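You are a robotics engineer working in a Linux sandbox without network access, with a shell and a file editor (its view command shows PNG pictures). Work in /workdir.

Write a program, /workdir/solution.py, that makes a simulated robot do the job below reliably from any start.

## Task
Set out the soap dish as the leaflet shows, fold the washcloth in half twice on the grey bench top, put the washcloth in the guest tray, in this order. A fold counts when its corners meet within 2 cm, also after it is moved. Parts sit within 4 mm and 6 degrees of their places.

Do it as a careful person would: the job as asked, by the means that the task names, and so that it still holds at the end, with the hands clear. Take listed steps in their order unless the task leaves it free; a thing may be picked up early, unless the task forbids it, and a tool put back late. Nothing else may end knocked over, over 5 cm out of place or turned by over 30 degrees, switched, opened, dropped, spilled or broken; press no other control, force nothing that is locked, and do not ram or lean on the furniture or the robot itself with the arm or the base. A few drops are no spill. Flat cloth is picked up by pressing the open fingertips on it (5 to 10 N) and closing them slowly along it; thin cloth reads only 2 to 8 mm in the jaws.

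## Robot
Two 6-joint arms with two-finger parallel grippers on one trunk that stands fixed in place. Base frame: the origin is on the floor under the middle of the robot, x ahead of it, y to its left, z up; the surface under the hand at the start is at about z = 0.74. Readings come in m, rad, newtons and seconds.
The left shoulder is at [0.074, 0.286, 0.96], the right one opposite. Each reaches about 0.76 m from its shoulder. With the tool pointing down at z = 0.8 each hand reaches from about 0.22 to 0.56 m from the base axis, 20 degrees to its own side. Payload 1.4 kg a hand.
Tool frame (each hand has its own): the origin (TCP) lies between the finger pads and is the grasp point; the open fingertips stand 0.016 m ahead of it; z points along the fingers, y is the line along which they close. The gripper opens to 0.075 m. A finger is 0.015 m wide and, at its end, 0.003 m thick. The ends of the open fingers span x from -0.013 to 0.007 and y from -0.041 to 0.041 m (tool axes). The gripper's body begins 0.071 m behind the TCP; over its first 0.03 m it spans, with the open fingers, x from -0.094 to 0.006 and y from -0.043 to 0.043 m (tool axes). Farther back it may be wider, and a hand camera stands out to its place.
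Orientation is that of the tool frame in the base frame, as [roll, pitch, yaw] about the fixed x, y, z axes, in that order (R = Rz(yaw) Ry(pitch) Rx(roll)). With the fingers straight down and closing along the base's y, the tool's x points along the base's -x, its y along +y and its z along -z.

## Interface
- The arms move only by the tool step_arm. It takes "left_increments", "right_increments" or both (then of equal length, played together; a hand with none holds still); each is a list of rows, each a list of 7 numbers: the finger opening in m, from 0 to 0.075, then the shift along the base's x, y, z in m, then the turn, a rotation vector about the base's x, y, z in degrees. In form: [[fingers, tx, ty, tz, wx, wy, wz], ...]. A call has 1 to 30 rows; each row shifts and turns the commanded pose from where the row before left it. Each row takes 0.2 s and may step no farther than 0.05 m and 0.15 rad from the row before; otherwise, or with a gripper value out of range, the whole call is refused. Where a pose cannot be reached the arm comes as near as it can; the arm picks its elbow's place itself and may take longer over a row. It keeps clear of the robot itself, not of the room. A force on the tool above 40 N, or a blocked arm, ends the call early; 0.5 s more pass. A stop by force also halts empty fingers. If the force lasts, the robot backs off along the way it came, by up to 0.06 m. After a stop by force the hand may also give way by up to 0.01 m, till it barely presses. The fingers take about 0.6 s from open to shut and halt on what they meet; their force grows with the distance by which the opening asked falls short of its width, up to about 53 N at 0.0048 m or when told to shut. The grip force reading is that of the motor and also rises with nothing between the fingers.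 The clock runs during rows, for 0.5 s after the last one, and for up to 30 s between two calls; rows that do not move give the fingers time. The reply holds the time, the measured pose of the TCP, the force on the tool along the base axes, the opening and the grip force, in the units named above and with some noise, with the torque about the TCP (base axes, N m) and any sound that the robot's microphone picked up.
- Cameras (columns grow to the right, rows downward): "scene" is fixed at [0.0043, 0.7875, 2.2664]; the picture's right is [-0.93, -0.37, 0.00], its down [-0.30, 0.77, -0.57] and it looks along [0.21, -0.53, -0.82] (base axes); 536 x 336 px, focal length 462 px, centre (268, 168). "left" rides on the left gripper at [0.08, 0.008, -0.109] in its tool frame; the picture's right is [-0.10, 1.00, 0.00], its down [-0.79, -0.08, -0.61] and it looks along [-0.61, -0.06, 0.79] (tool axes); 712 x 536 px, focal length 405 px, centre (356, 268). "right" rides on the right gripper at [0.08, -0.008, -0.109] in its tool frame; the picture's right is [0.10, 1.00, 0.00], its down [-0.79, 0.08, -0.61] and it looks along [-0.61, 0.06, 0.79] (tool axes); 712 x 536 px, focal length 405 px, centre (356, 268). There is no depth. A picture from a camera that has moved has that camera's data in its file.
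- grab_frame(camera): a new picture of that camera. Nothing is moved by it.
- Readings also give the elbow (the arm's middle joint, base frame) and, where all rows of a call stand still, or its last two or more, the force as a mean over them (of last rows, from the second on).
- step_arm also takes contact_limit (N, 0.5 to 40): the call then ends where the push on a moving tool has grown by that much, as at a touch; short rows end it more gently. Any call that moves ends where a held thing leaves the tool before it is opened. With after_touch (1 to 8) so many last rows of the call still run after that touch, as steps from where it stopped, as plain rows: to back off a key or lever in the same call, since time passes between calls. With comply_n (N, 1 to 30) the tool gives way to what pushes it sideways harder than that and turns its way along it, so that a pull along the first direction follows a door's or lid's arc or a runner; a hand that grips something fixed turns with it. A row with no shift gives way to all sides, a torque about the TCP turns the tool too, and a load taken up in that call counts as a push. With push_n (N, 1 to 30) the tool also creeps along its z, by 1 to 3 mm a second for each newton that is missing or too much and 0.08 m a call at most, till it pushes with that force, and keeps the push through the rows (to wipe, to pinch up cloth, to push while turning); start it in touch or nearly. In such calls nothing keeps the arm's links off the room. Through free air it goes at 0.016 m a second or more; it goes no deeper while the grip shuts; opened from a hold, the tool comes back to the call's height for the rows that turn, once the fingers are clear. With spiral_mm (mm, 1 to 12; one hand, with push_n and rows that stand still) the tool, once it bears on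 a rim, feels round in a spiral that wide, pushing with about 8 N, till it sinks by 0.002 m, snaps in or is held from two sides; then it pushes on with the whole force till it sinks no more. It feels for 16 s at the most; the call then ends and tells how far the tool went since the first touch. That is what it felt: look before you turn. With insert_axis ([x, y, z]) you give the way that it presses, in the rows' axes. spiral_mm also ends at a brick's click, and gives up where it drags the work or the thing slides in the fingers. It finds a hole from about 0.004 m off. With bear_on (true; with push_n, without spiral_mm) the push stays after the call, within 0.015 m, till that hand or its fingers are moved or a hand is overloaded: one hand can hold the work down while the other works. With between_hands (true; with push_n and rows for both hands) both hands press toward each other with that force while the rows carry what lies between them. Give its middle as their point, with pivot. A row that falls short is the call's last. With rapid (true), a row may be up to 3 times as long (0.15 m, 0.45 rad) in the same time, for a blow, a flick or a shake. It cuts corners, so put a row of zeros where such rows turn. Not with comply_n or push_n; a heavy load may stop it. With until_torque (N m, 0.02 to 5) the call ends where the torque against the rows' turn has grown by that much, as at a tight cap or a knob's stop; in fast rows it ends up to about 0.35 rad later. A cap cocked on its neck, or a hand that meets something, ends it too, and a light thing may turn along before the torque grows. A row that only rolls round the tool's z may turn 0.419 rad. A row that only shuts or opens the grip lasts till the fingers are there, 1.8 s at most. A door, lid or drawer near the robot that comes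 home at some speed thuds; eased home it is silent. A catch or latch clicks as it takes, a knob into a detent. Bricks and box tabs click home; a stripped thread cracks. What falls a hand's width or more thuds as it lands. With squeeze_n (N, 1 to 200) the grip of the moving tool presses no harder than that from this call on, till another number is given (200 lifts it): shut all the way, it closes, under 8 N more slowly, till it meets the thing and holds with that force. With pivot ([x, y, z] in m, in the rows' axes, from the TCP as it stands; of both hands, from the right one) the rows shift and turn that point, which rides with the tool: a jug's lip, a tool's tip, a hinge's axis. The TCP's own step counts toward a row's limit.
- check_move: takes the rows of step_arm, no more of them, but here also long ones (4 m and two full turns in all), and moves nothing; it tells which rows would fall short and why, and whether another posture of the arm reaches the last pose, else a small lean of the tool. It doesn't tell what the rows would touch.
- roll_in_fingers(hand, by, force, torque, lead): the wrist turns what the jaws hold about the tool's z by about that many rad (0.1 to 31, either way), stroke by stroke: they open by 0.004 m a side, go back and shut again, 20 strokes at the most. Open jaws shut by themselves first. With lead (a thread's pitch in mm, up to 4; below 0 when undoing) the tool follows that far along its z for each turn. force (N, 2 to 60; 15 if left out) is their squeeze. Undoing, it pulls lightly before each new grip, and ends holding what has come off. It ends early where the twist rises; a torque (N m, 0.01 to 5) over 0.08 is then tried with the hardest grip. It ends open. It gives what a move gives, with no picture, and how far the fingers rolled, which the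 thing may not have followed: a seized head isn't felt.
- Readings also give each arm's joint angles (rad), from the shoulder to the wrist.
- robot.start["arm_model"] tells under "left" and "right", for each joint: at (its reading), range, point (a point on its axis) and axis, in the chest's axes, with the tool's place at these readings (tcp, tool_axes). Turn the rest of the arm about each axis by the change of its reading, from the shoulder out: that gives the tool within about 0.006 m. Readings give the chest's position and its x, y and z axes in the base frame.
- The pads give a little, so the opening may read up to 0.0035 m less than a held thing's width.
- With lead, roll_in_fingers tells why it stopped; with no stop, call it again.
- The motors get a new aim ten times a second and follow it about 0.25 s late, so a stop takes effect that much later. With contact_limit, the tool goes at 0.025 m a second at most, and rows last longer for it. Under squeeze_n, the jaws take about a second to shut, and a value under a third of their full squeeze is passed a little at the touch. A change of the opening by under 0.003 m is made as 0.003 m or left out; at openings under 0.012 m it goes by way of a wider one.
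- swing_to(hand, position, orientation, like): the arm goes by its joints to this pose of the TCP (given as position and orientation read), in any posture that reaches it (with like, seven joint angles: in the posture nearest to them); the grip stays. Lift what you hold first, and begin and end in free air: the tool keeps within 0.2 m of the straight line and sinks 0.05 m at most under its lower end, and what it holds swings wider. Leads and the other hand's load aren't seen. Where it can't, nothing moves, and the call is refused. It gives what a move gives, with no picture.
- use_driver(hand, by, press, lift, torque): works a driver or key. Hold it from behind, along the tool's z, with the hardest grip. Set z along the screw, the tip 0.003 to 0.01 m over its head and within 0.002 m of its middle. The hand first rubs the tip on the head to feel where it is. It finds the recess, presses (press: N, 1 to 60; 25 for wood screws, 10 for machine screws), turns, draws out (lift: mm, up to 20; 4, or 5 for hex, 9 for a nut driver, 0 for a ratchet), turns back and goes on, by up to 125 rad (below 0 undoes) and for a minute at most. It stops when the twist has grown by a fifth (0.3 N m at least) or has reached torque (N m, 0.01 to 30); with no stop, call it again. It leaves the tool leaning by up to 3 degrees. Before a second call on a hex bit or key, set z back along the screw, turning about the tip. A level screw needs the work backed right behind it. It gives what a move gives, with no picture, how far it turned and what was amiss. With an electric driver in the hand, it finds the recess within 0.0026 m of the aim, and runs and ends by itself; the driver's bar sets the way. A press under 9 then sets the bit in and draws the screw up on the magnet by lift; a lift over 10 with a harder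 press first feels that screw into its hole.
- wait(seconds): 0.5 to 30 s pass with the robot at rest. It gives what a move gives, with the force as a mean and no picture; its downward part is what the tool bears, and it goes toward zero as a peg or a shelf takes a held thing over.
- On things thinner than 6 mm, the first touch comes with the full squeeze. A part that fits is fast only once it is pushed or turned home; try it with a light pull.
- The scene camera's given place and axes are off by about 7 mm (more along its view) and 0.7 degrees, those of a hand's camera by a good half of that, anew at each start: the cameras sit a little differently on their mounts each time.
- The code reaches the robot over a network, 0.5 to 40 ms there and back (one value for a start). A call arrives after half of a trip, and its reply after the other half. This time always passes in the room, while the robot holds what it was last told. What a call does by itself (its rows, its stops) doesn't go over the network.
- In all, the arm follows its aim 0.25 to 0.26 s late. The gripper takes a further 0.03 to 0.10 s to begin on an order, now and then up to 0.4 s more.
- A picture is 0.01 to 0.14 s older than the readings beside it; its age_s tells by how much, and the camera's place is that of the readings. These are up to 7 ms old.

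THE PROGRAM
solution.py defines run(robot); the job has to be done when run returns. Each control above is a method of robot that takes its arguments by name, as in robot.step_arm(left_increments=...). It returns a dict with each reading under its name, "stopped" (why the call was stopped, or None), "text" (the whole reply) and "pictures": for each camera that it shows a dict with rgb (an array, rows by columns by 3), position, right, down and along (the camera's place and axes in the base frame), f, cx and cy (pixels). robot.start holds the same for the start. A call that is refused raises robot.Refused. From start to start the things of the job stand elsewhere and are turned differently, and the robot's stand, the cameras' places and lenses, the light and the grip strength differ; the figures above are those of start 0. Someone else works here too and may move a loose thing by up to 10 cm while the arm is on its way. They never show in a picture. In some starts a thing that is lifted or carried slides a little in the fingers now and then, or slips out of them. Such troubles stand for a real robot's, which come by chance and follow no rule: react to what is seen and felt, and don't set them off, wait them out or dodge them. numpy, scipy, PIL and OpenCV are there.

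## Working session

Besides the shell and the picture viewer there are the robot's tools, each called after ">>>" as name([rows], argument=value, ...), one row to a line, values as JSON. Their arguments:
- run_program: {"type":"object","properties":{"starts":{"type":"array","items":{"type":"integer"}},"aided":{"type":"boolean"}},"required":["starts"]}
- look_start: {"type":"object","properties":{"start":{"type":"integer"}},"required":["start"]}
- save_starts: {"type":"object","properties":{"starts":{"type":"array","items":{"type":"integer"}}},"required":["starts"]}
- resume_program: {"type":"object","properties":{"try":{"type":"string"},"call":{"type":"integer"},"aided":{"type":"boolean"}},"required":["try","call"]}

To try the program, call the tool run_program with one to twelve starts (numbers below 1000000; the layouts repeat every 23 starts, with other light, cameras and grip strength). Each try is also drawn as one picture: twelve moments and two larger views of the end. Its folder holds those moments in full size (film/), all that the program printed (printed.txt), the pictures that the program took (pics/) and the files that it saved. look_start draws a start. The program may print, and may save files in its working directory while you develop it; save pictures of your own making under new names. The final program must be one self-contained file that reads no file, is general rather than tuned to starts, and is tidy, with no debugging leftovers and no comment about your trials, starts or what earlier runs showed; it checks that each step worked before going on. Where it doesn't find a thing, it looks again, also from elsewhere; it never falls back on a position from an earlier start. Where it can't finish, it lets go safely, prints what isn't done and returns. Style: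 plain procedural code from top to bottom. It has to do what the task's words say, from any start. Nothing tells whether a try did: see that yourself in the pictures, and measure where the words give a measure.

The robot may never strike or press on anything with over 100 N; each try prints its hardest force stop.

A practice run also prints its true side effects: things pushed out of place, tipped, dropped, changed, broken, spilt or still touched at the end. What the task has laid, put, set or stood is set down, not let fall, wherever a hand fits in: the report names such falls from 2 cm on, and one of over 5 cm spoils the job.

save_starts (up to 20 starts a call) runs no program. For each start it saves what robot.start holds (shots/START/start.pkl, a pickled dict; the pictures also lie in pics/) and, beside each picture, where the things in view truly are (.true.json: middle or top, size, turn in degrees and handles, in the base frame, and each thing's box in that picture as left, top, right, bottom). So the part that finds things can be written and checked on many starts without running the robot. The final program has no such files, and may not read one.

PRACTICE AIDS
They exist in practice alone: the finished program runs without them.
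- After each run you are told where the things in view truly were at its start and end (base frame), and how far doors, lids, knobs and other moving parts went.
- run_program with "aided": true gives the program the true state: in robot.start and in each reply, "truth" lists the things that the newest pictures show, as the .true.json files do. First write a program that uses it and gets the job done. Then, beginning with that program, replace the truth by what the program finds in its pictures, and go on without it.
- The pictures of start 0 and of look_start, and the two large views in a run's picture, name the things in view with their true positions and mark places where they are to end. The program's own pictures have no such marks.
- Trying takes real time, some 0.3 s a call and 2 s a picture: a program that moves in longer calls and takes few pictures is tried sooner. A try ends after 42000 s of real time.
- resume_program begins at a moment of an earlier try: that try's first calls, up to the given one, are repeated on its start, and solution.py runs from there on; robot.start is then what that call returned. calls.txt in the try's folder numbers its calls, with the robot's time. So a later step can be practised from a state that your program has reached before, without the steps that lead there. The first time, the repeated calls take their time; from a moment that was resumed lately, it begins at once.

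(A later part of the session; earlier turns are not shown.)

>>> run_program(starts=[70,72,74,76,77,79,80,83,85,87,89,90], aided=true)

```text
start 70: the program ran to its end; ended at 1081 s after 618 calls; force stops 0; side effects: none; picture: runs/041_start70/film.png
truly, at the start (base frame, m): guest tray middle [0.504, -0.363, 0.753], turned 90.0 degrees; soap dish middle [0.483, 0.172, 0.749], turned -166.0 degrees; slatted soap rest middle [0.633, 0.049, 0.751], turned -159.0 degrees; soap bar middle [0.607, -0.176, 0.753], turned -124.0 degrees; washcloth middle [0.459, -0.04, 0.758], its own corners [[0.491, -0.038, 0.743], [0.538, -0.137, 0.743], [0.317, -0.045, 0.746], [0.462, 0.103, 0.744]], 43% lying open; grey bench top top [0.635, -0.5, 0.74], turned -90.0 degrees; guest tray top [0.543, -0.363, 0.745], turned 90.0 degrees
truly, at the end (base frame, m): guest tray middle [0.507, -0.359, 0.753], turned 89.0 degrees; soap dish middle [0.408, -0.357, 0.754], turned 89.0 degrees; slatted soap rest middle [0.408, -0.357, 0.76], turned 91.0 degrees; soap bar middle [0.409, -0.357, 0.784], turned 91.0 degrees; washcloth middle [0.544, -0.354, 0.757], its own corners [[0.472, -0.416, 0.765], [0.477, -0.425, 0.754], [0.481, -0.421, 0.748], [0.49, -0.413, 0.772]], 27% lying open; grey bench top top [0.635, -0.5, 0.74], turned -90.0 degrees; guest tray top [0.546, -0.359, 0.745], turned 89.0 degrees; long peg middle [0.555, -0.567, 0.783], turned -90.0 degrees; peg deck middle [0.4, -0.695, 0.762], turned -90.0 degrees; long peg middle [0.555, -0.615, 0.783], turned -90.0 degrees
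The soap dish is set out, and the folded washcloth lies in the tray.
333 d[0,-1,0]0/0 r[0,-1,0]2/0 s[0,-2,0]2/0  s s F261 H7 Q21 t l S18 wall 82

start 72: the program ran to its end; ended at 883 s after 539 calls; force stops 0; side effects: none; picture: runs/041_start72/film.png
truly, at the start (base frame, m): guest tray middle [0.457, -0.316, 0.753], turned -164.0 degrees; soap dish middle [0.338, 0.227, 0.749], turned -88.0 degrees; slatted soap rest middle [0.631, 0.085, 0.751], turned 18.0 degrees; soap bar middle [0.445, 0.214, 0.753], turned 98.0 degrees; washcloth middle [0.459, 0.01, 0.758], its own corners [[0.491, 0.012, 0.743], [0.538, -0.087, 0.743], [0.317, 0.005, 0.746], [0.462, 0.153, 0.744]], 43% lying open; grey bench top top [0.635, -0.45, 0.74], turned -90.0 degrees; guest tray top [0.446, -0.278, 0.745], turned -164.0 degrees; long peg middle [0.555, -0.517, 0.783], turned -90.0 degrees
truly, at the end (base frame, m): guest tray middle [0.46, -0.322, 0.753], turned -163.0 degrees; soap dish middle [0.489, -0.419, 0.754], turned -163.0 degrees; slatted soap rest middle [0.489, -0.417, 0.76], turned -163.0 degrees; soap bar middle [0.488, -0.418, 0.784], turned 17.0 degrees; washcloth middle [0.44, -0.286, 0.76], its own corners [[0.386, -0.356, 0.766], [0.384, -0.355, 0.753], [0.385, -0.353, 0.748], [0.405, -0.351, 0.775]], 24% lying open; grey bench top top [0.635, -0.45, 0.74], turned -90.0 degrees; guest tray top [0.449, -0.285, 0.745], turned -163.0 degrees; long peg middle [0.555, -0.517, 0.783], turned -90.0 degrees; peg deck middle [0.4, -0.645, 0.762], turned -90.0 degrees; long peg middle [0.555, -0.565, 0.783], turned -90.0 degrees; long peg middle [0.555, -0.613, 0.783], turned -90.0 degrees; long peg middle [0.615, -0.541, 0.783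], turned -90.0 degrees; long peg block middle [0.585, -0.565, 0.75], turned -90.0 degrees
The soap dish is set out, and the folded washcloth lies in the tray.
328 d[1,1,0]0/0 r[0,-1,0]0/0 s[1,0,0]0/0  s F270 H5 Q16 t l S21 wall 72

start 74: the program ran to its end; ended at 1130 s after 621 calls; force stops 0; side effects: washcloth is still touched; picture: runs/041_start74/film.png
truly, at the start (base frame, m): guest tray middle [0.485, -0.169, 0.753], turned 78.0 degrees; soap dish middle [0.313, 0.321, 0.749], turned 120.0 degrees; slatted soap rest middle [0.621, 0.17, 0.751], turned -43.0 degrees; soap bar middle [0.466, 0.338, 0.753], turned -29.0 degrees; washcloth middle [0.409, 0.11, 0.758], its own corners [[0.441, 0.112, 0.743], [0.488, 0.013, 0.743], [0.267, 0.105, 0.746], [0.412, 0.254, 0.744]], 43% lying open; grey bench top top [0.585, -0.35, 0.74], turned -90.0 degrees; guest tray top [0.523, -0.177, 0.745], turned 78.0 degrees
truly, at the end (base frame, m): guest tray middle [0.485, -0.169, 0.753], turned 78.0 degrees; soap dish middle [0.387, -0.147, 0.754], turned 78.0 degrees; slatted soap rest middle [0.387, -0.148, 0.76], turned -104.0 degrees; soap bar middle [0.387, -0.149, 0.784], turned -103.0 degrees; washcloth middle [0.385, 0.142, 0.914], its own corners [[0.436, 0.284, 0.806], [0.398, 0.25, 1.027], [0.381, 0.018, 1.026], [0.381, 0.014, 0.775]], 20% lying open; guest tray top [0.523, -0.177, 0.745], turned 78.0 degrees
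292 d[1,0,0]0/0 r[0,0,0]-2/0 s[-1,0,0]-1/0  s F270 H8 Q52 k s s s time up wall 105

start 76: the program ran to its end; ended at 1239 s after 723 calls; force stops 1, the hardest at 40 N; side effects: washcloth is still touched; picture: runs/041_start76/film.png
truly, at the start (base frame, m): guest tray middle [0.396, -0.222, 0.753], turned 85.0 degrees; soap dish middle [0.283, 0.262, 0.749], turned 129.0 degrees; slatted soap rest middle [0.527, 0.216, 0.751], turned -32.0 degrees; soap bar middle [0.545, -0.016, 0.753], turned -76.0 degrees; washcloth middle [0.359, 0.06, 0.758], its own corners [[0.391, 0.062, 0.743], [0.438, -0.037, 0.743], [0.217, 0.055, 0.746], [0.362, 0.204, 0.744]], 43% lying open; grey bench top top [0.535, -0.4, 0.74], turned -90.0 degrees; guest tray top [0.435, -0.226, 0.745], turned 85.0 degrees
truly, at the end (base frame, m): guest tray middle [0.397, -0.222, 0.753], turned 85.0 degrees; soap dish middle [0.297, -0.212, 0.754], turned 85.0 degrees; slatted soap rest middle [0.297, -0.214, 0.76], turned -94.0 degrees; soap bar middle [0.297, -0.213, 0.784], turned 86.0 degrees; washcloth middle [0.392, 0.093, 0.751], its own corners [[0.469, 0.196, 0.743], [0.427, 0.13, 0.771], [0.233, 0.01, 0.768], [0.443, 0.069, 0.742]], 43% lying open; grey bench top top [0.535, -0.4, 0.74], turned -90.0 degrees; guest tray top [0.436, -0.225, 0.745], turned 85.0 degrees; guest tray leaflet middle [0.757, -0.102, 0.873], turned -92.0 degrees
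348 d[1,-1,0]0/0 r[-1,0,0]1/0 s[0,0,0]1/0  s F270 H6 Q12 t l d d S184 k time up wall 105

start 77: the program ran to its end; ended at 1144 s after 676 calls; force stops 0; side effects: none; picture: runs/041_start77/film.png
truly, at the start (base frame, m): guest tray middle [0.404, -0.291, 0.753], turned 91.0 degrees; soap dish middle [0.255, 0.217, 0.749], turned -97.0 degrees; slatted soap rest middle [0.556, 0.152, 0.751], turned 147.0 degrees; soap bar middle [0.391, 0.212, 0.753], turned 51.0 degrees; washcloth middle [0.359, 0.01, 0.758], its own corners [[0.391, 0.012, 0.743], [0.438, -0.087, 0.743], [0.217, 0.005, 0.746], [0.362, 0.154, 0.744]], 43% lying open; grey bench top top [0.535, -0.45, 0.74], turned -90.0 degrees; guest tray top [0.443, -0.29, 0.745], turned 91.0 degrees; guest tray leaflet middle [0.689, -0.219, 0.873], turned -95.0 degrees; long peg middle [0.515, -0.541, 0.783], turned -90.0 degrees; long peg middle [0.455, -0.565, 0.783], turned -90.0 degrees
truly, at the end (base frame, m): guest tray middle [0.389, -0.282, 0.753], turned 91.0 degrees; soap dish middle [0.29, -0.283, 0.754], turned -89.0 degrees; slatted soap rest middle [0.287, -0.285, 0.76], turned 91.0 degrees; soap bar middle [0.288, -0.285, 0.784], turned -89.0 degrees; washcloth middle [0.404, 0.189, 0.745], its own corners [[0.467, 0.049, 0.744], [0.467, 0.322, 0.728], [0.467, 0.323, 0.734], [0.464, 0.049, 0.754]], 49% lying open; grey bench top top [0.535, -0.45, 0.74], turned -90.0 degrees; guest tray top [0.428, -0.281, 0.745], turned 91.0 degrees; long peg middle [0.455, -0.517, 0.783], turned -90.0 degrees; long peg middle [0.455, -0.565, 0.783], turned -90.0 degrees; peg deck middle [0.3, -0.645, 0.762], turned -90.0 degrees; long peg middle [0.515, -0.541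, 0.783], turned -90.0 degrees; long peg middle [0.455, -0.613, 0.783], turned -90.0 degrees; long peg block middle [0.485, -0.565, 0.75], turned -90.0 degrees; long peg middle [0.515, -0.589, 0.783], turned -90.0 degrees
352 d[1,-1,0]0/0 r[-1,2,0]0/0 s[-1,1,0]0/0  s F270 H4 Q94 s s F269 H2 time up wall 105

start 79: the program ran to its end; ended at 913 s after 545 calls; force stops 0; side effects: none; picture: runs/041_start79/film.png
truly, at the start (base frame, m): guest tray middle [0.515, -0.319, 0.753], turned 75.0 degrees; soap dish middle [0.392, 0.22, 0.749], turned -128.0 degrees; slatted soap rest middle [0.602, 0.118, 0.751], turned 139.0 degrees; soap bar middle [0.613, -0.028, 0.753], turned 33.0 degrees; washcloth middle [0.459, 0.01, 0.758], its own corners [[0.491, 0.012, 0.743], [0.538, -0.087, 0.743], [0.317, 0.005, 0.746], [0.462, 0.153, 0.744]], 43% lying open; grey bench top top [0.635, -0.45, 0.74], turned -90.0 degrees; guest tray top [0.553, -0.329, 0.745], turned 75.0 degrees
truly, at the end (base frame, m): guest tray middle [0.52, -0.328, 0.753], turned 75.0 degrees; soap dish middle [0.423, -0.303, 0.754], turned 75.0 degrees; slatted soap rest middle [0.423, -0.305, 0.76], turned -105.0 degrees; soap bar middle [0.422, -0.304, 0.784], turned 76.0 degrees; washcloth middle [0.562, -0.329, 0.757], its own corners [[0.476, -0.373, 0.763], [0.479, -0.373, 0.754], [0.483, -0.371, 0.748], [0.493, -0.379, 0.77]], 26% lying open; grey bench top top [0.635, -0.45, 0.74], turned -90.0 degrees; guest tray top [0.558, -0.338, 0.745], turned 75.0 degrees; long peg middle [0.555, -0.517, 0.783], turned -90.0 degrees; peg deck middle [0.4, -0.645, 0.762], turned -90.0 degrees; long peg middle [0.555, -0.565, 0.783], turned -90.0 degrees; long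 peg middle [0.555, -0.613, 0.783], turned -90.0 degrees; long peg middle [0.615, -0.541, 0.783], turned -90.0 degrees; long peg block middle [0.585, -0.565, 0.75], turned -90.0 degrees
The soap dish is set out, and the folded washcloth lies in the tray.
337 d[-1,0,0]0/0 r[-3,0,0]0/0 s[-2,1,0]1/0  s F264 H4 Q16 t l S18 wall 71

start 80: the program ran to its end; ended at 1057 s after 693 calls; force stops 1, the hardest at 40 N; side effects: washcloth on the floor; picture: runs/041_start80/film.png
truly, at the start (base frame, m): guest tray middle [0.533, -0.338, 0.753], turned -3.0 degrees; soap dish middle [0.344, 0.152, 0.749], turned 78.0 degrees; slatted soap rest middle [0.611, -0.062, 0.751], turned -136.0 degrees; soap bar middle [0.655, 0.117, 0.753], turned -6.0 degrees; washcloth middle [0.459, -0.04, 0.758], its own corners [[0.491, -0.038, 0.743], [0.538, -0.137, 0.743], [0.317, -0.045, 0.746], [0.462, 0.103, 0.744]], 43% lying open; grey bench top top [0.635, -0.5, 0.74], turned -90.0 degrees; guest tray top [0.531, -0.377, 0.745], turned -3.0 degrees; long peg middle [0.555, -0.567, 0.783], turned -90.0 degrees; long peg middle [0.555, -0.615, 0.783], turned -90.0 degrees; long peg middle [0.615, -0.591, 0.783], turned -90.0 degrees
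truly, at the end (base frame, m): guest tray middle [0.533, -0.337, 0.753], turned -3.0 degrees; soap dish middle [0.54, -0.238, 0.754], turned -3.0 degrees; slatted soap rest middle [0.539, -0.24, 0.76], turned 177.0 degrees; soap bar middle [0.538, -0.238, 0.784], turned -3.0 degrees; washcloth middle [0.436, 0.299, 0.02], its own corners [[0.461, 0.293, 0.003], [0.527, 0.302, 0.011], [0.539, 0.338, 0.003], [0.427, 0.319, 0.046]], 25% lying open; grey bench top top [0.635, -0.5, 0.74], turned -90.0 degrees; guest tray top [0.531, -0.376, 0.745], turned -3.0 degrees; long peg middle [0.555, -0.567, 0.783], turned -90.0 degrees; peg deck middle [0.4, -0.695, 0.762], turned -90.0 degrees; long peg middle [0.555, -0.615, 0.783], turned -90.0 degrees
Not done: the washcloth isn't folded, nor in the tray.
532 d[2,-1,0]0/0 r[1,-3,0]0/0 s[0,-1,0]0/0  s F270 H57 Q114 wall 68

start 83: the program ran to its end; ended at 1191 s after 669 calls; force stops 0; side effects: washcloth is still touched; picture: runs/041_start83/film.png
truly, at the start (base frame, m): guest tray middle [0.504, -0.275, 0.753], turned 107.0 degrees; soap dish middle [0.595, 0.124, 0.749], turned -88.0 degrees; slatted soap rest middle [0.472, 0.2, 0.751], turned 160.0 degrees; soap bar middle [0.607, -0.031, 0.753], turned -177.0 degrees; washcloth middle [0.439, -0.006, 0.759], its own corners [[0.461, -0.001, 0.743], [0.522, -0.101, 0.743], [0.325, 0.009, 0.743], [0.47, 0.132, 0.744]], 39% lying open; grey bench top top [0.635, -0.45, 0.74], turned -90.0 degrees; guest tray top [0.541, -0.264, 0.745], turned 107.0 degrees
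truly, at the end (base frame, m): guest tray middle [0.511, -0.273, 0.753], turned 107.0 degrees; soap dish middle [0.416, -0.302, 0.754], turned 107.0 degrees; slatted soap rest middle [0.414, -0.302, 0.76], turned 107.0 degrees; soap bar middle [0.416, -0.302, 0.784], turned 107.0 degrees; washcloth middle [0.417, 0.254, 0.787], its own corners [[0.495, 0.178, 0.888], [0.466, 0.318, 0.667], [0.468, 0.325, 0.672], [0.477, 0.221, 0.87]], 26% lying open; grey bench top top [0.635, -0.45, 0.74], turned -90.0 degrees; guest tray top [0.548, -0.261, 0.745], turned 107.0 degrees; long peg middle [0.555, -0.517, 0.783], turned -90.0 degrees; peg deck middle [0.4, -0.645, 0.762], turned -90.0 degrees; long peg middle [0.555, -0.565, 0.783], turned -90.0 degrees; long peg middle [0.555, -0.613, 0.783], turned -90.0 degrees; long peg middle [0.615, -0.541, 0.783], turned -90.0 degrees; long peg block middle [0.585, -0.565, 0.75], turned -90.0 degrees
331 d[0,-1,0]0/0 r[1,1,0]0/0 s[0,-1,0]0/0  s s F266 H8 s s F270 H5 time up wall 105

start 85: the program ran to its end; ended at 1200 s after 698 calls; force stops 4, the hardest at 112 N; side effects: washcloth is still touched; picture: runs/041_start85/film.png
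truly, at the start (base frame, m): guest tray middle [0.402, -0.207, 0.753], turned 176.0 degrees; soap dish middle [0.301, 0.261, 0.749], turned 16.0 degrees; slatted soap rest middle [0.525, 0.216, 0.751], turned 83.0 degrees; soap bar middle [0.485, 0.053, 0.753], turned 4.0 degrees; washcloth middle [0.359, 0.06, 0.758], its own corners [[0.391, 0.062, 0.743], [0.438, -0.037, 0.743], [0.217, 0.055, 0.746], [0.362, 0.204, 0.744]], 43% lying open; grey bench top top [0.535, -0.4, 0.74], turned -90.0 degrees; guest tray top [0.405, -0.168, 0.745], turned 176.0 degrees
truly, at the end (base frame, m): guest tray middle [0.402, -0.208, 0.753], turned 176.0 degrees; soap dish middle [0.395, -0.308, 0.754], turned 176.0 degrees; slatted soap rest middle [0.394, -0.309, 0.76], turned -5.0 degrees; soap bar middle [0.393, -0.309, 0.784], turned -4.0 degrees; washcloth middle [0.361, 0.115, 0.753], its own corners [[0.274, 0.212, 0.767], [0.297, 0.215, 0.757], [0.451, 0.079, 0.743], [0.389, 0.098, 0.768]], 50% lying open; grey bench top top [0.535, -0.4, 0.74], turned -90.0 degrees; guest tray top [0.405, -0.169, 0.745], turned 176.0 degrees; guest tray leaflet middle [0.763, -0.074, 0.873], turned -89.0 degrees
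360 d[0,0,0]0/0 r[1,1,0]-1/0 s[2,1,0]0/0  s F266 H11 Q11 t l S23 k s time up wall 105

start 87: the program ran to its end; ended at 1260 s after 695 calls; force stops 0; side effects: washcloth is still touched; picture: runs/041_start87/film.png
truly, at the start (base frame, m): guest tray middle [0.538, -0.297, 0.753], turned 148.0 degrees; soap dish middle [0.536, 0.215, 0.749], turned -88.0 degrees; slatted soap rest middle [0.596, 0.084, 0.751], turned 80.0 degrees; soap bar middle [0.659, -0.051, 0.753], turned -34.0 degrees; washcloth middle [0.436, -0.006, 0.758], its own corners [[0.453, -0.005, 0.743], [0.516, -0.096, 0.743], [0.292, -0.023, 0.748], [0.467, 0.127, 0.744]], 46% lying open; grey bench top top [0.635, -0.45, 0.74], turned -90.0 degrees; guest tray top [0.558, -0.264, 0.745], turned 148.0 degrees; long peg middle [0.555, -0.517, 0.783], turned -90.0 degrees
truly, at the end (base frame, m): guest tray middle [0.538, -0.297, 0.753], turned 148.0 degrees; soap dish middle [0.485, -0.382, 0.754], turned 148.0 degrees; slatted soap rest middle [0.483, -0.382, 0.76], turned -32.0 degrees; soap bar middle [0.482, -0.382, 0.784], turned -32.0 degrees; washcloth middle [0.385, 0.056, 0.973], its own corners [[0.411, 0.175, 0.921], [0.385, -0.079, 0.948], [0.401, -0.059, 0.882], [0.362, 0.201, 0.941]], 23% lying open; guest tray top [0.558, -0.264, 0.745], turned 148.0 degrees
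351 d[0,0,0]0/0 r[2,1,0]0/0 s[2,2,0]0/0  s s F270 H4 Q13 t l S25 k s time up wall 105

start 89: the program ran to its end; ended at 1197 s after 675 calls; force stops 1, the hardest at 40 N; side effects: none; picture: runs/041_start89/film.png
truly, at the start (base frame, m): guest tray middle [0.46, -0.26, 0.753], turned 97.0 degrees; soap dish middle [0.532, 0.089, 0.749], turned 16.0 degrees; slatted soap rest middle [0.552, -0.031, 0.751], turned -6.0 degrees; soap bar middle [0.342, 0.22, 0.753], turned 156.0 degrees; washcloth middle [0.353, -0.015, 0.758], its own corners [[0.371, -0.018, 0.743], [0.431, -0.115, 0.743], [0.242, -0.006, 0.744], [0.361, 0.119, 0.744]], 39% lying open; grey bench top top [0.535, -0.45, 0.74], turned -90.0 degrees; guest tray top [0.498, -0.255, 0.745], turned 97.0 degrees; long peg middle [0.455, -0.517, 0.783], turned -90.0 degrees
truly, at the end (base frame, m): guest tray middle [0.461, -0.263, 0.753], turned 98.0 degrees; soap dish middle [0.361, -0.277, 0.754], turned -82.0 degrees; slatted soap rest middle [0.361, -0.275, 0.76], turned -83.0 degrees; soap bar middle [0.362, -0.275, 0.784], turned -84.0 degrees; washcloth middle [0.495, -0.256, 0.758], its own corners [[0.442, -0.321, 0.753], [0.453, -0.336, 0.748], [0.431, -0.321, 0.767], [0.428, -0.323, 0.756]], 27% lying open; grey bench top top [0.535, -0.45, 0.74], turned -90.0 degrees; guest tray top [0.499, -0.258, 0.745], turned 98.0 degrees; long peg middle [0.455, -0.517, 0.783], turned -90.0 degrees; long peg middle [0.455, -0.565, 0.783], turned -90.0 degrees; peg deck middle [0.3, -0.645, 0.762], turned -90.0 degrees; long peg middle [0.515, -0.541, 0.783], turned -90.0 degrees; long peg middle [0.455, -0.613, 0.783], turned -90.0 degrees; long peg block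 middle [0.485, -0.565, 0.75], turned -90.0 degrees; long peg middle [0.515, -0.589, 0.783], turned -90.0 degrees
The soap dish is set out, and the folded washcloth lies in the tray.
403 d[0,1,0]0/0 r[2,1,0]-1/0 s[2,0,0]-2/0  s s F271 H13 Q35 t l S28 wall 87

start 90: the program ran to its end; ended at 595 s after 279 calls; force stops 0; side effects: none; picture: runs/041_start90/film.png
truly, at the start (base frame, m): guest tray middle [0.487, -0.231, 0.753], turned -13.0 degrees; soap dish middle [0.393, 0.255, 0.749], turned -161.0 degrees; slatted soap rest middle [0.643, 0.202, 0.751], turned -3.0 degrees; soap bar middle [0.602, 0.095, 0.753], turned 141.0 degrees; washcloth middle [0.394, 0.045, 0.759], its own corners [[0.406, 0.038, 0.743], [0.474, -0.045, 0.743], [0.26, 0.045, 0.743], [0.411, 0.185, 0.744]], 40% lying open; grey bench top top [0.585, -0.4, 0.74], turned -90.0 degrees; guest tray top [0.478, -0.269, 0.745], turned -13.0 degrees
truly, at the end (base frame, m): guest tray middle [0.487, -0.231, 0.753], turned -13.0 degrees; soap dish middle [0.373, 0.075, 0.763], turned 116.0 degrees; slatted soap rest middle [0.643, 0.202, 0.751], turned -3.0 degrees; soap bar middle [0.602, 0.095, 0.753], turned 141.0 degrees; washcloth middle [0.393, 0.045, 0.757], its own corners [[0.406, 0.036, 0.742], [0.475, -0.046, 0.743], [0.258, 0.045, 0.743], [0.41, 0.191, 0.744]], 43% lying open; grey bench top top [0.585, -0.4, 0.74], turned -90.0 degrees; guest tray top [0.478, -0.269, 0.745], turned -13.0 degrees; long peg middle [0.505, -0.467, 0.783], turned -90.0 degrees; peg deck middle [0.35, -0.595, 0.762], turned -90.0 degrees; long peg middle [0.505, -0.515, 0.783], turned -90.0 degrees; long peg middle [0.505, -0.563, 0.783], turned -90.0 degrees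; long peg middle [0.565, -0.491, 0.783], turned -90.0 degrees; long peg block middle [0.535, -0.515, 0.75], turned -90.0 degrees; long peg middle [0.565, -0.539, 0.783], turned -90.0 degrees
Not done: the dish isn't in its place, and the washcloth isn't folded, nor in the tray.
wall 27
```

```bash
cd /workdir
for s in 74 77 83 80; do echo "== $s"; grep -n "overhang\|end grip\|CLOTH gripped\|CLOTH down\|STOP\|SOUND\|slide room\|CHECKPOINT half\|CHECKPOINT quarter\|BOX 1\|BOX 2" runs/041_start$s/dbg.txt | cut -c1-250 | tail -22; done
```

```text
== 74
251:[323] STOP stopped in row 4 (right hand): the held thing left the tool; the commanded pose is now the measured one ["right joints allow a turn about the tool's z of: [2.094, -2.094]"]
280:[397] BOX 1 (0.4023 0.1342 0.7400 | 1.6) size [140. 277.] stray 5 gaps [1. 7. 5. 2.] corners [[335, -5], [476, -4], [468, 277], [330, 269]] 0.5226 
281:[398] CHECKPOINT half call 398 cpu 29.2096
284:[402] overhang -0.1262 0.3980
285:[408] slide room 0.2809
287:[413] overhang 0.0246 0.3980
288:[413] end grip 55.0000 20.0000
289:[419] CLOTH gripped [[479, 425, 9], [478, 149, 8], [479, 154, 3], [468, 426, 0]] d03 14 d12 7 d01 276 d23 272 d02 271 d13 277 open 0.4900 top 0.0210 w [0.0088, 0.0] t 710.1000
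290:[419] end gripped  
291:[423] CLOTH down [[477, 124, 31], [475, 137, 8], [477, 142, 3], [468, 135, 37]] d03 15 d12 7 d01 26 d23 36 d02 33 d13 30 open 0.2500 top 0.0370 w [0.0068, 0.0] t 719.4000
294:[444] BOX 2 (0.2984 0.3903 0.7400 | 27.2) size [156.  88.] stray 40 gaps [ 8. 12.  5. 12.] corners [[266, 310], [350, 385], [363, 499], [214, 367]] 0.1599 
295:[445] CHECKPOINT quarter call 445 cpu 31.1771
== 77
246:[290] STOP None ["left hand out of reach, approached as far as the arm can: row 4 (row 4: the arm would meet the robot's body; short by 0.004 m and 0.0 rad)", "left joints allow a turn about the tool's z of: [0.0, -3.491]"]
335:[425] STOP stopped in row 8 (right hand): the held thing left the tool; the commanded pose is now the measured one ["left joints allow a turn about the tool's z of: [0.873, -3.316]", "right joints allow a turn about the tool's z of: [3.142, -1.04
345:[449] BOX 1 (0.4001 0.0238 0.7400 | 0.1) size [141. 280.] stray 4 gaps [1. 5. 3. 2.] corners [[330, -115], [472, -117], [468, 163], [329, 164]] 0.5307 
346:[450] CHECKPOINT half call 450 cpu 34.1058
349:[454] overhang -0.1459 0.3100
350:[460] slide room 0.6507
352:[465] overhang 0.0227 0.3100
353:[465] end grip 55.0000 10.0000
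354:[471] CLOTH gripped [[470, 334, 10], [465, 58, 9], [466, 59, 3], [452, 328, -13]] d03 30 d12 6 d01 276 d23 270 d02 275 d13 271 open 0.5000 top 0.0260 w [0.0064, 0.0] t 751.2000
355:[471] end gripped  
356:[475] CLOTH down [[462, 30, 44], [464, 40, 9], [465, 41, 3], [429, 83, 57]] d03 64 d12 6 d01 36 d23 77 d02 43 d13 73 open 0.2400 top 0.0570 w [0.0062, 0.0] t 760.3000
359:[487] BOX 2 (0.3970 0.0479 0.7400 | -7.5) size [142. 180.] stray 5 gaps [1. 5. 7. 5.] corners [[318, -30], [452, -53], [483, 131], [335, 143]] 0.3442 
360:[488] CHECKPOINT quarter call 488 cpu 35.5907
375:[529] STOP stopped in row 3 (left hand): the held thing left the tool; the commanded pose is now the measured one ["left joints allow a turn about the tool's z of: [0.698, -3.491]"]
413:[604] STOP stopped in row 3 (right hand): the held thing left the tool; the commanded pose is now the measured one ["right joints allow a turn about the tool's z of: [2.793, -1.222]"]
439:[664] BOX 1 (0.3982 0.0213 0.7400 | -0.1) size [139. 278.] stray 5 gaps [0. 4. 5. 1.] corners [[329, -117], [469, -119], [467, 161], [328, 160]] 0.5245 
440:[665] CHECKPOINT half2 call 665 cpu 40.7820
443:[669] overhang -0.1485 0.3100
444:[674] slide room 0.6504
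== 83
341:[479] BOX 1 (0.4010 0.0474 0.7400 | -0.9) size [137. 280.] stray 12 gaps [ 7. 14.  4.  1.] corners [[338, -81], [474, -104], [465, 189], [327, 186]] 0.5180 
342:[480] CHECKPOINT half call 480 cpu 33.4541
375:[554] STOP stopped in row 3 (right hand): the held thing left the tool; the commanded pose is now the measured one ["right joints allow a turn about the tool's z of: [2.967, -1.222]"]
404:[618] BOX 1 (0.3976 0.0439 0.7400 | -0.0) size [139. 282.] stray 4 gaps [4. 4. 5. 3.] corners [[328, -97], [467, -98], [468, 186], [328, 184]] 0.5314 
405:[619] CHECKPOINT half2 call 619 cpu 37.9049
408:[623] overhang -0.1213 0.3060
409:[627] slide room 0.5842
411:[632] overhang 0.0241 0.3060
412:[632] end grip 55.0000 10.0000
413:[640] CLOTH gripped [[470, 329, 13], [470, 52, 8], [470, 56, 3], [456, 313, -20]] d03 39 d12 6 d01 277 d23 258 d02 273 d13 263 open 0.5100 top 0.0210 w [0.0059, 0.0] t 1123.6000
414:[640] end gripped  
415:[644] CLOTH down [[465, 33, 50], [466, 44, 8], [467, 48, 3], [446, 83, 49]] d03 53 d12 6 d01 43 d23 61 d02 49 d13 60 open 0.2500 top 0.0500 w [0.0056, 0.0] t 1132.8000
418:[656] BOX 2 None None 
420:[665] BOX 2 None None 
== 80
235:[311] STOP stopped in row 4 (left hand): the arm was blocked (hand on something outside); the commanded pose is now the measured one ["left joints allow a turn about the tool's z of: [2.269, -1.745]", 'stops so far: 1']
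236:[312] STOP stopped in row 3 (left hand): the force on the tool passed its limit at 40 N (the readings are from after the stop); the commanded pose is now the measured one ["left joints allow a turn about the tool's z of: [2.269, -1.745]", 'stops 
237:[314] STOP stopped in row 3 (left hand): the arm was blocked (hand on something outside); the commanded pose is now the measured one ["left joints allow a turn about the tool's z of: [2.269, -1.745]", 'stops so far: 3, the hardest at 40 N']
238:[315] STOP stopped in row 4 (left hand): the arm was blocked (hand on something outside); the commanded pose is now the measured one ["left joints allow a turn about the tool's z of: [2.269, -1.745]", 'stops so far: 4, the hardest at 40 N']
239:[316] STOP stopped in row 5 (left hand): the arm was blocked (hand on something outside); the commanded pose is now the measured one ["left joints allow a turn about the tool's z of: [2.269, -1.745]", 'stops so far: 5, the hardest at 40 N']
485:[626] BOX 1 (0.3981 0.0235 0.7400 | 0.9) size [133. 279.] stray 8 gaps [5. 4. 4. 3.] corners [[332, -119], [466, -113], [463, 163], [331, 162]] 0.5044 
486:[627] CHECKPOINT half call 627 cpu 43.1574
489:[631] overhang -0.0865 0.2520
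490:[637] slide room 0.7404
492:[642] overhang 0.0239 0.2520
493:[642] end grip 55.0000 10.0000
494:[650] CLOTH gripped [[481, 275, 4], [482, 0, 3], [426, -1, 3], [424, 263, 9]] d03 58 d12 56 d01 275 d23 264 d02 281 d13 269 open 0.4900 top 0.0180 w [0.007, 0.0] t 961.7000
495:[650] end gripped  
496:[654] CLOTH down [[475, -4, 50], [477, -15, 3], [423, -10, 2], [417, 2, 30]] d03 62 d12 54 d01 48 d23 31 d02 71 d13 68 open 0.2500 top 0.0500 w [0.0065, 0.0] t 970.9000
499:[666] BOX 2 None None 
501:[675] BOX 2 None None 
503:[684] BOX 2 None None 
504:[685] CHECKPOINT quarter call 685 cpu 45.2036
```

```bash
cd /workdir; for s in 85 76 89; do echo "== $s"; grep -n -B4 -A2 "passed its limit\|blocked" runs/041_start$s/dbg.txt | cut -c1-210 | head -40; done; echo; sed -n 222,242p runs/041_start80/dbg.txt | cut -c1-200
```

```text
== 85
177-[264] WALL 23 sim 411.2000
178-[264] plan soap [(1.8, 'right', 15, None)]
179-[268] fits soap right [(0.71, 52), (0.67, 52)]
180-[268] take soap (0.4829 0.0546 0.7400 | 2.8) hand (0.4768 0.0431 0.7910 | -177.5)
181:[270] STOP stopped in row 2 (right hand): the arm was blocked (hand on something outside); the commanded pose is now the measured one ["right joints allow a turn about the tool's z of: [1.396, -0.175]", 'st
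182:[271] STOP stopped in row 3 (right hand): the arm was blocked (hand on something outside); the commanded pose is now the measured one ["right joints allow a turn about the tool's z of: [1.396, 0.0]", 'stops
183:[273] STOP stopped in row 3 (right hand): the force on the tool passed its limit at 50 N (the readings are from after the stop); the commanded pose is now the measured one ["right hand out of reach, approac
184:[275] STOP stopped in row 3 (right hand): the arm was blocked (hand on something outside); the commanded pose is now the measured one ["right joints allow a turn about the tool's z of: [1.396, 0.0]", 'stops
185:[277] STOP stopped in row 1 (right hand): the force on the tool passed its limit at 40 N (the readings are from after the stop); the commanded pose is now the measured one ["right joints allow a turn about 
186-[280] fits soap right [(0.63, 52), (0.73, 52)]
187-[280] take soap (0.4850 0.0551 0.7419 | 2.9) hand (0.4797 0.0448 0.7807 | -178.6)
188:[281] STOP stopped in row 6 (right hand): the force on the tool passed its limit at 112 N (the readings are from after the stop); the commanded pose is now the measured one ["right joints allow a turn about
189:[283] STOP stopped in row 3 (right hand): the arm was blocked (hand on something outside); the commanded pose is now the measured one ["right joints allow a turn about the tool's z of: [1.396, 0.0]", 'stops
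190:[285] STOP stopped in row 3 (right hand): the arm was blocked (hand on something outside); the commanded pose is now the measured one ["right joints allow a turn about the tool's z of: [1.396, -0.175]", 'st
191:[287] STOP stopped in row 3 (right hand): the arm was blocked (hand on something outside); the commanded pose is now the measured one ["right joints allow a turn about the tool's z of: [1.396, 0.0]", 'stops
192-[287] grip at [-14.6661 -13.6056  -6.3074] 0.0215
193:[288] STOP stopped in row 1 (right hand): the force on the tool passed its limit at 40 N (the readings are from after the stop); the commanded pose is now the measured one ["right joints allow a turn about 
194-[289] width 0.0428
195-[292] fits soap right [(0.0, 27), (0.0, 27), (0.06, 33), (0.0, 29), (0.0, 25)]
== 76
320-[506] fits tray right [(0.83, 354), (0.81, 354), (0.31, 353)]
321-[511] box near (0.4047 0.1501 0.7400 | -4.3) size [152. 147.] stray 6 gaps [ 5.  5. 23.  8.] corners [[324, 86], [474, 68], [487, 221], [334, 225]]
322-[516] box near (0.4013 0.1450 0.7400 | -5.4) size [147. 142.] stray 4 gaps [5. 2. 4. 4.] corners [[322, 82], [465, 66], [484, 213], [334, 219]]
323-[523] on bench l: along -2.7 across -5.5 z -1.5 tilt -0.46 yaw 0.2 w 59.3 | 
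324:[524] STOP stopped in row 4 (left hand): the force on the tool passed its limit at 40 N (the readings are from after the stop); the commanded pose is now the measured one ["left joints allow a turn about th
325-[525] under l: along -9.0 across -0.3 z 0.4 tilt 0.12 yaw -0.4 w 59.5 |  
326-[528] CORNERS left shut x [-2,-1,3,-1] y [2,2,-8,4] z [3,9,17,24] xy 12 top 35 w 0.007 0.0
== 89
259-[356] fits soap left [(0.75, 52), (0.73, 52), (0.04, 52)]
260-[356] plan soap [(3.7, 'right', 0, None), (4.3, 'left', 5, '(0.2600 0.1600 0.7400 | 165.0)'), (7.7, 'right', 0, '(0.5000 -0.0800 0.7400 | 105.0)')]
261-[361] fits soap right [(0.5, 52), (0.71, 52)]
262-[361] take soap (0.2670 0.1979 0.7407 | 166.5) hand (0.2688 0.2039 0.7989 | -13.6)
263:[362] STOP stopped in row 4 (right hand): the force on the tool passed its limit at 40 N (the readings are from after the stop); the commanded pose is now the measured one ["right joints allow a turn about 
264-[368] fits soap right [(0.83, 52), (0.85, 52)]
265-[368] take soap (0.2708 0.2006 0.7428 | 165.8) hand (0.2668 0.1973 0.7692 | -13.5)

[282] fits soap left [(0.87, 52), (0.81, 52), (0.12, 52)]
[282] plan soap [(inf, 'right', -20, None), (inf, 'left', -20, '(0.3200 -0.3400 0.7400 | 0.0)'), (inf, 'right', -20, '(0.3200 -0.3400 0.7400 | 0.0)')]
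[282] draws [(13.7, 'left', [-0.102, -0.042], np.False_), (13.7, 'left', [-0.089, -0.011], np.False_), (14.0, 'left', [-0.109, 0.015], np.False_)]
[286] fits soap left [(0.54, 52), (0.63, 52)]
[292] draw soap left [-0.1018 -0.0417 -0.    ] (0.7164 0.1129 0.7707 | 74.0) [0.7163 0.1124 0.772 ] [ 0.7031 -0.2015 -0.682 ]
[293] drawn (0.6058 0.0848 0.7472 | 74.6)
[299] fits soap left [(0.0, 52), (0.19, 37)]
[302] fits soap left [(0.7, 44), (0.51, 45), (0.7, 44), (0.2, 44), (0.57, 44), (0.13, 38), (0.26, 38), (0.17, 41), (0.1, 42), (0.29, 42), (0.38, 42), (0.43, 42), (0.26, 43), (0.25, 44), (0.25, 44), (0
[305] fits soap left [(0.67, 52), (0.56, 52), (0.33, 52), (0.58, 52), (0.33, 52), (0.15, 52), (0.19, 52), (0.23, 52), (0.17, 52), (0.13, 52), (0.25, 52), (0.31, 52), (0.29, 52), (0.37, 52), (0.25, 52)
[305] found aslant soap (0.7179 0.1063 0.7488 | -4.2) 2.8035
[305] plan soap [(inf, 'right', -20, None), (inf, 'left', -20, '(0.3200 -0.3400 0.7400 | 0.0)'), (inf, 'right', -20, '(0.3200 -0.3400 0.7400 | 0.0)')]
[305] draws [(10.5, 'left', [-0.11, 0.008], np.False_), (10.6, 'left', [-0.088, -0.017], np.False_), (10.8, 'left', [-0.099, -0.048], np.False_)]
[308] fits soap left [(0.67, 52), (0.54, 52)]
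[311] STOP stopped in row 4 (left hand): the arm was blocked (hand on something outside); the commanded pose is now the measured one ["left joints allow a turn about the tool's z of: [2.269, -1.745]",
[312] STOP stopped in row 3 (left hand): the force on the tool passed its limit at 40 N (the readings are from after the stop); the commanded pose is now the measured one ["left joints allow a turn ab
[314] STOP stopped in row 3 (left hand): the arm was blocked (hand on something outside); the commanded pose is now the measured one ["left joints allow a turn about the tool's z of: [2.269, -1.745]",
[315] STOP stopped in row 4 (left hand): the arm was blocked (hand on something outside); the commanded pose is now the measured one ["left joints allow a turn about the tool's z of: [2.269, -1.745]",
[316] STOP stopped in row 5 (left hand): the arm was blocked (hand on something outside); the commanded pose is now the measured one ["left joints allow a turn about the tool's z of: [2.269, -1.745]",
[318] draw soap left [-0.1096  0.0081  0.0042] (0.7077 0.1082 0.7722 | -178.8) [0.7144 0.1112 0.7705] [ 0.6534 -0.1956 -0.7314]
[319] drawn (0.6057 0.1179 0.7751 | -179.1)
[325] fits soap left [(0.87, 52), (0.9, 52), (0.13, 52)]
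```

```bash
cd /workdir; sed -n 1,280p src/40_parts.py
```

```text
# ------------------------------------------------------------------ choosing how to take a part

LEANS = np.arange(-20, 36, 5) * DEG
SIDES = (0, -3, 3, -6, 6)   # sideways tilts that a grip may have, in degrees
GRIP_HEIGHT = {"dish": 0.008, "rest": 0.011, "soap": 0.009}   # of the fingertips above a part's foot
SEAT = {"dish": TRAY_FLOOR, "rest": TRAY_FLOOR + 0.004, "soap": TRAY_FLOOR + 0.026}   # its foot in the tray
RIM = {"dish": DECK, "rest": TRAY_FLOOR + 0.0185, "soap": TRAY_FLOOR + 0.026}          # what it has to clear


def grip_on(name, lean, flip=0.0, side=0.0, height=0.0):
    """The fingertips' pose in a part's own frame."""
    return (max(height, GRIP_HEIGHT[name]) + 0.007 * abs(np.sin(lean))) * UP, tool_axes(flip, lean, side)


def grip_costs(hand, name, poses, sides=(0,), spare=0.0):
    """For each pose of a part and each lean: the cost of the best grip in reach, and its flip and side tilt.
    It costs more where a joint has less room than spare."""
    choices = np.array([(flip, side * DEG) for flip in (0, np.pi) for side in sides])
    grips = [grip_on(name, lean, *choice) for lean in LEANS for choice in choices]
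    tips = [compose(pose, grip) for pose in poses for grip in grips]
    room = np.minimum(joints_for(hand, tips)[1], joints_for(hand, [raised(tip, 0.035) for tip in tips])[1])
    room = room.reshape(len(poses), len(LEANS), len(choices))
    costs = (abs(choices[:, 1]) / (2 * DEG) + ((LEANS[:, None] - 5 * DEG) / (22 * DEG)) ** 2
             + np.where(room > 0.015, 0.1 / (abs(room) + 0.05) + 20 * np.maximum(spare - room, 0), np.inf))
    return costs.min(2), choices[costs.argmin(2)]


def clearance(without):
    """For each cell of the grid, how far it is to the bench's edges and to all things but this one."""
    free = ~BENCH["taken"] & (bench_margin(GRID) > -0.015)
    for name in THINGS.keys() - {without}:
        free &= beside(name) > 0
    return ndimage.distance_transform_edt(free) * CELL


def seat_of(name, tray):
    return compose(tray, flat_pose(0, POCKET_Y, SEAT[name], 0))


def at_seat(name):
    return np.linalg.norm((THINGS[name][0] - seat_of(name, THINGS["tray"])[0])[:2]) < 0.02


def plan_carry(name):
    """The hand and lean for a part, and the free spot to take it to first if it can't go to the tray at once."""
    take = {hand: grip_costs(hand, name, [THINGS[name]], SIDES)[0][0] for hand in HANDS}
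    put = grip_costs("right", name, [seat_of(name, THINGS["tray"])], SIDES + (-9, 9))[0][0]
    put += np.maximum(LEANS - 15 * DEG, 0) / (2.5 * DEG)   # with more lean the camera sees too little of the seat
    plans = [((take["right"] + put).min(), "right", LEANS[(take["right"] + put).argmin()], None)]
    free = clearance(name)[::10, ::10]
    cells = GRID[::10, ::10]
    near = (free > 0.055) & (cells[..., 0] < 0.58) & (cells[..., 1] > THINGS["tray"][0][1])
    near &= np.linalg.norm(cells - ARM["right"]["point"][0][:2], axis=2) < 0.62
    spots = [flat_pose(*cell, BENCH_Z, yaw) for cell in cells[near] for yaw in np.arange(0, np.pi, 15 * DEG)]
    if spots and plans[0][0] > 3.5 and not at_seat(name):
        there = {hand: grip_costs(hand, name, spots, spare=0.18)[0] for hand in HANDS}
        onwards = (there["right"] + put).min(1) + np.repeat(0.1 / np.minimum(free[near], 0.08), 12)
        for hand in HANDS:
            costs = take[hand] + there[hand] + onwards[:, None]
            spot, lean = np.unravel_index(costs.argmin(), costs.shape)
            plans.append((costs.min() + 2, hand, LEANS[lean], spots[spot]))
    cost, *plan = min(plans, key=lambda plan: plan[0])
    dbg("plan", name, [(round(float(p[0]), 1), p[1], round(p[2] / DEG), p[3] and ps(p[3])) for p in plans])
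    return plan if np.isfinite(cost) else None


# ------------------------------------------------------------------ moving a part

def holds(hand, name):
    return abs(ARM[hand]["width"] - SHAPES[name]["size"][1] + 0.001) < 0.006


def take_part(hand, name, lean):
    """Grips a part and lifts it a little. Gives its pose in the hand, or None."""
    pose, again = THINGS[name], at_seat(name)
    flip, side = grip_costs(hand, name, [pose], SIDES + (-9, 9))[1][0, abs(LEANS - lean).argmin()]
    height = RIM[name] + 0.003 + BENCH_Z - pose[0][2] if again else 0.0
    grip = grip_on(name, lean, flip, side, height)
    park(OTHER[hand])
    ARM[hand]["grip"] = OPEN if again else min(OPEN, SHAPES[name]["size"][1] + 0.02)
    travel(hand, raised(compose(pose, grip), 0.045), 0.85)
    for above in (0.022, 0.0):
        found = measure(still_look(hand), name, pose, 0.02)
        if found and apart(found["pose"], pose) < 0.025:
            pose = found["pose"] if pose[1][2, 2] < np.cos(15 * DEG) else levelled(found["pose"], found["pose"][0][2])
        elif not again:
            return back_off(hand)
        dbg("take", name, ps(pose), "hand", ps(hand_pose(hand)))
        move({hand: raised(compose(pose, grip), above)}, 0.008, 0.0015)
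    MARKS.pop(name, None)
    dbg("grip at", (hand_pose(hand)[0] - compose(pose, grip)[0]) * 1000, miss(hand, compose(pose, grip)))
    set_grip(hand, 0.0, 8, squeeze_n=25)
    dbg("width", ARM[hand]["width"])
    if not holds(hand, name):
        return let_go(hand)
    held = compose(inverse(hand_pose(hand)), pose)
    move({hand: raised(hand_pose(hand), 0.03)}, 0.01)
    upright = inverse(grip_on(name, lean, flip))
    return part_in_hand(still_look(hand), name, (held[0] * [1, 0, 1], upright[1])) or let_go(hand)


def part_in_hand(view, name, held, thorough=True):
    """Measures anew how a part lies in the hand; None if it is gone."""
    if not holds(view["camera"], name):
        return None
    part, spread = compose(view["hand"], held), np.r_[0.005, 0.003, 0.003, 1.5 * DEG, 5 * DEG, 2 * DEG]
    slips = ((0, 0), (-0.01, 0), (0.01, 0), (0, -0.2), (0, 0.2))
    for count, share in ((1, 0.6), (5, 0.42))[thorough:]:
        starts = [compose(part, (shift * X, turn(pitch * Y))) for shift, pitch in slips[:count]]
        found = best_fit(view, name, starts, spread, 0.005, {}, share, 15)
        if found:
            dbg("held", name, compose(inverse(part), found["pose"])[0] * 1000, turn_of(part[1].T @ found["pose"][1]) / DEG)
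            return compose(inverse(view["hand"]), found["pose"])
    return held


def let_go(hand):
    set_grip(hand, OPEN, 4)
    back_off(hand)


def hand_for(hand, goal, held):
    """The fingertips' pose that puts the held part at the goal, tipped sideways if it is out of reach otherwise."""
    for side in (0, -2, 2, -4, 4, -6, 6, -9, 9):
        tipped = goal[0] + 0.029 * abs(side) * DEG * UP, goal[1] @ turn(side * DEG * X)
        pose = compose(tipped, inverse(held))
        if in_reach(hand, [pose, raised(pose, 0.02)], 0.005):
            return pose
    return None


def carry(hand, name, held, goal, height):
    """Takes the held part to this height over the goal, turned the way that is in reach. Gives that goal."""
    def ease(end):
        pose = compose(end, inverse(held))
        facing = abs(wrap(yaw_of(pose[1]) + np.pi - bearing(hand, end[0]))) < 2.1
        return joints_for(hand, [pose])[1][0] + (hand_for(hand, end, held) is not None) + facing

    goal = max(goal, compose(goal, flat_pose(0, 0, 0, np.pi)), key=ease)
    end = raised(hand_for(hand, goal, held) or compose(goal, inverse(held)), height)
    way = np.array([tip_pose(hand, q)[0][:2] for q in np.linspace(ARM[hand]["q"], lifted_joints(hand, end), 12)])
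    clear = (np.linalg.norm(GRID[BENCH["taken"]] - way[:, None], axis=2) < 0.06).sum() < 50
    travel(hand, end, 0.797 if clear else 0.83)   # low, in case it slips
    THINGS[name] = compose(hand_pose(hand), held)
    return goal


def set_on_bench(hand, name, held, spot):
    """Sets the held part down at a spot, or beside it if something has come to lie there."""
    for _ in range(4):
        spot = carry(hand, name, held, spot, 0.025)
        held = part_in_hand(still_look(hand), name, held)
        if not held:
            break
        THINGS[name] = spot
        move({hand: raised(compose(spot, inverse(held)), -0.005)}, 0.005, touching=True)
        dbg("set on bench", compose(hand_pose(hand), held)[0][2] - BENCH_Z)
        if compose(hand_pose(hand), held)[0][2] < BENCH_Z + 0.008:
            break
        BENCH["taken"] |= np.linalg.norm(GRID - spot[0][:2], axis=2) < 0.04
        cells = GRID[clearance(name) > 0.055]
        spot = np.r_[min(cells, key=lambda cell: np.linalg.norm(cell - spot[0][:2] + [0.02, 0])), BENCH_Z], spot[1]
    let_go(hand)
    return bool(held)


def draw_pose(hand, name, outwards, behind):
    """The pose of the shut fingertips behind a part or on it, and their tilt; None if that is out of reach."""
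    (position, axes), size = THINGS[name], SHAPES[name]["size"]
    if behind:
        spot = position + (size[1] / 2 + 0.022) * outwards + 0.012 * UP
    else:
        spot = position - 0.2 * size[0] * axes[:, 0] * (axes[:, 0] @ outwards)
        spot[2] += 0.007 if name == "dish" else size[2] + 0.003
    yaw = bearing(hand, spot)
    for tilt in np.arange(*((24, 47) if behind else (15, 66)), 2) * DEG:
        # Far out the hand lies so low that its camera has to be at its side.
        for roll in [wrap(yaw_of(axes) - yaw, np.pi)] if tilt < 47 * DEG else [-np.pi / 2, np.pi / 2]:
            pose = tipped((spot, tool_axes(yaw + roll)), heading(yaw), tilt)
            if in_reach(hand, [pose, raised(pose, 0.02)], 0.15 if tilt < 40 * DEG else 0.0):
                return pose, tilt
    return None


def plan_draw(name):
    """How to slide a part into reach: the hand, its pose, the shift, and whether it hooks behind the part.
    A pressed fingertip draws a part along its length only, since sideways it would tip it over."""
    (position, axes), free, plans = THINGS[name], clearance(name), []
    lengths = np.array([0.04, 0.06, 0.08, 0.1])
    for angle in np.arange(0, 360, 15):
        outwards, behind = axes @ heading(angle * DEG), name != "dish" and angle % 180 == 90
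        if outwards[0] < 0.2 or not (behind or name == "dish" or abs(wrap(angle, 180)) <= 30):
            continue
        ends = [(position - length * outwards, axes) for length in lengths]
        room = np.minimum.accumulate([free[tuple(((end[0][:2] - GRID[0, 0]) // CELL).astype(int))] for end in ends])
        costs = np.min([grip_costs(hand, name, ends)[0].min(1) for hand in HANDS] + [np.full(4, 12.0)], axis=0)
        costs += lengths / 0.04 + np.maximum(0.05 - room, 0) / 0.005 + 2 * abs(np.sin(angle * DEG))
        for hand in HANDS:
            start = draw_pose(hand, name, outwards, behind)
            if start and outwards @ heading(bearing(hand, position)) > 0.3:
                plans.append((costs.min() + (start[1] / (25 * DEG)) ** 2, hand, start[0],
                              -(lengths[costs.argmin()] + 0.01) * outwards, behind))
    dbg("draws", [(round(float(p[0]), 1), p[1], p[3][:2].round(3).tolist(), p[4]) for p in sorted(plans, key=lambda p: p[0])[:3]])
    return min(plans, key=lambda plan: plan[0])[1:] if plans else None


def draw_nearer(name):
    """Slides a part that is out of reach towards the robot with the shut fingertips."""
    plan, (position, axes) = plan_draw(name), THINGS[name]
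    if not plan:
        return
    hand, pose, shift, behind = plan
    park(OTHER[hand])
    ARM[hand]["grip"] = OPEN
    travel(hand, (pose[0] - (0.075 if behind else 0.045) * pose[1][:, 2] + 0.02 * UP, pose[1]), 0.85)
    found = measure(still_look(hand), name, THINGS[name], 0.02)
    if not found:
        return back_off(hand)
    pose = pose[0] + found["pose"][0] - position, pose[1]
    set_grip(hand, 0.0, 4, squeeze_n=25)
    move({hand: raised(pose, 0.022 if behind else 0.008)}, 0.01, 0.003)
    move({hand: pose}, 0.005, touching=True)
    if not behind:
        press([hand], 4)
    dbg("draw", name, hand, shift, ps(hand_pose(hand)), pose[0], pose[1][:, 2])
    end = (pose if behind else hand_pose(hand))[0] + shift
    move({hand: (end, pose[1])}, 0.005, touching=True, push=0 if behind else 4)
    dbg("drawn", ps(hand_pose(hand)))
    if behind:
        move({hand: raised((end - 0.008 * unit(shift), pose[1]), 0.02)}, 0.008)
    move({hand: (hand_pose(hand)[0] - 0.02 * pose[1][:, 2] + 0.04 * UP, pose[1])}, 0.01)
    set_grip(hand, OPEN, 3)
    MARKS.pop(name, None)
    THINGS[name] = position + shift - 0.01 * unit(shift), axes


# ------------------------------------------------------------------ seating a part

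LEVEL = np.eye(3)


def around(name, tray, part=None):
    """The tray and the parts that come before this one, in their places; also this one, if its pose is given."""
    things = {"tray": tray} | {other: seat_of(other, tray) for other in PARTS[:PARTS.index(name)]}
    return things | {name: part} if part else things


def without(things, name):
    return {other: pose for other, pose in things.items() if other != name}


def tray_in_view(view, things, anew):
    """The tray's pose as a close picture shows it; with anew it may have been shifted a little."""
    tray, spread = things["tray"], np.r_[0.003, 0.003, 0.002, 0.5 * DEG, 0.5 * DEG, 0.7 * DEG] * (2 if anew else 0.5)
    starts = [tray]
    if anew:
        starts += [compose(tray, (shift, LEVEL)) for shift in (0.012 * Y, -0.012 * Y, 0.008 * X, -0.008 * X)]
    found = best_fit(view, "tray", starts, spread, 0.007 if anew else 0.0025, without(things, "tray"), 0.5, 40)
    dbg("tray in view", found and (compose(inverse(tray), found["pose"])[0] * 1000, turn_of(tray[1].T @ found["pose"][1]) / DEG))
    return found and found["pose"]


def tray_by_dish(view, things, anew):
    """The tray's pose as the dish in its pocket shows it."""
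    spread = np.r_[0.003, 0.003, 0.002, 0.5 * DEG, 0.5 * DEG, 0.7 * DEG] * (1.5 if anew else 0.5)
    found = best_fit(view, "dish", [things["dish"]], spread, 0.005 if anew else 0.003, without(things, "dish"), 0.55, 22)
    dbg("dish in view", found and (compose(inverse(things["dish"]), found["pose"])[0] * 1000, turn_of(things["dish"][1].T @ found["pose"][1]) / DEG))
    return found and compose(found["pose"], inverse(flat_pose(0, POCKET_Y, SEAT["dish"], 0)))


def look_at_seat(hand, name, job, anew=False):
    """Measures the held part and its seat in one picture and notes them in job; False if one of them is gone."""
    view = still_look(hand)
    job["held"] = part_in_hand(view, name, job["held"], anew)
    if not job["held"]:
        return False
    part, seen = compose(view["hand"], job["held"]), None
    if anew or name == "dish":
```

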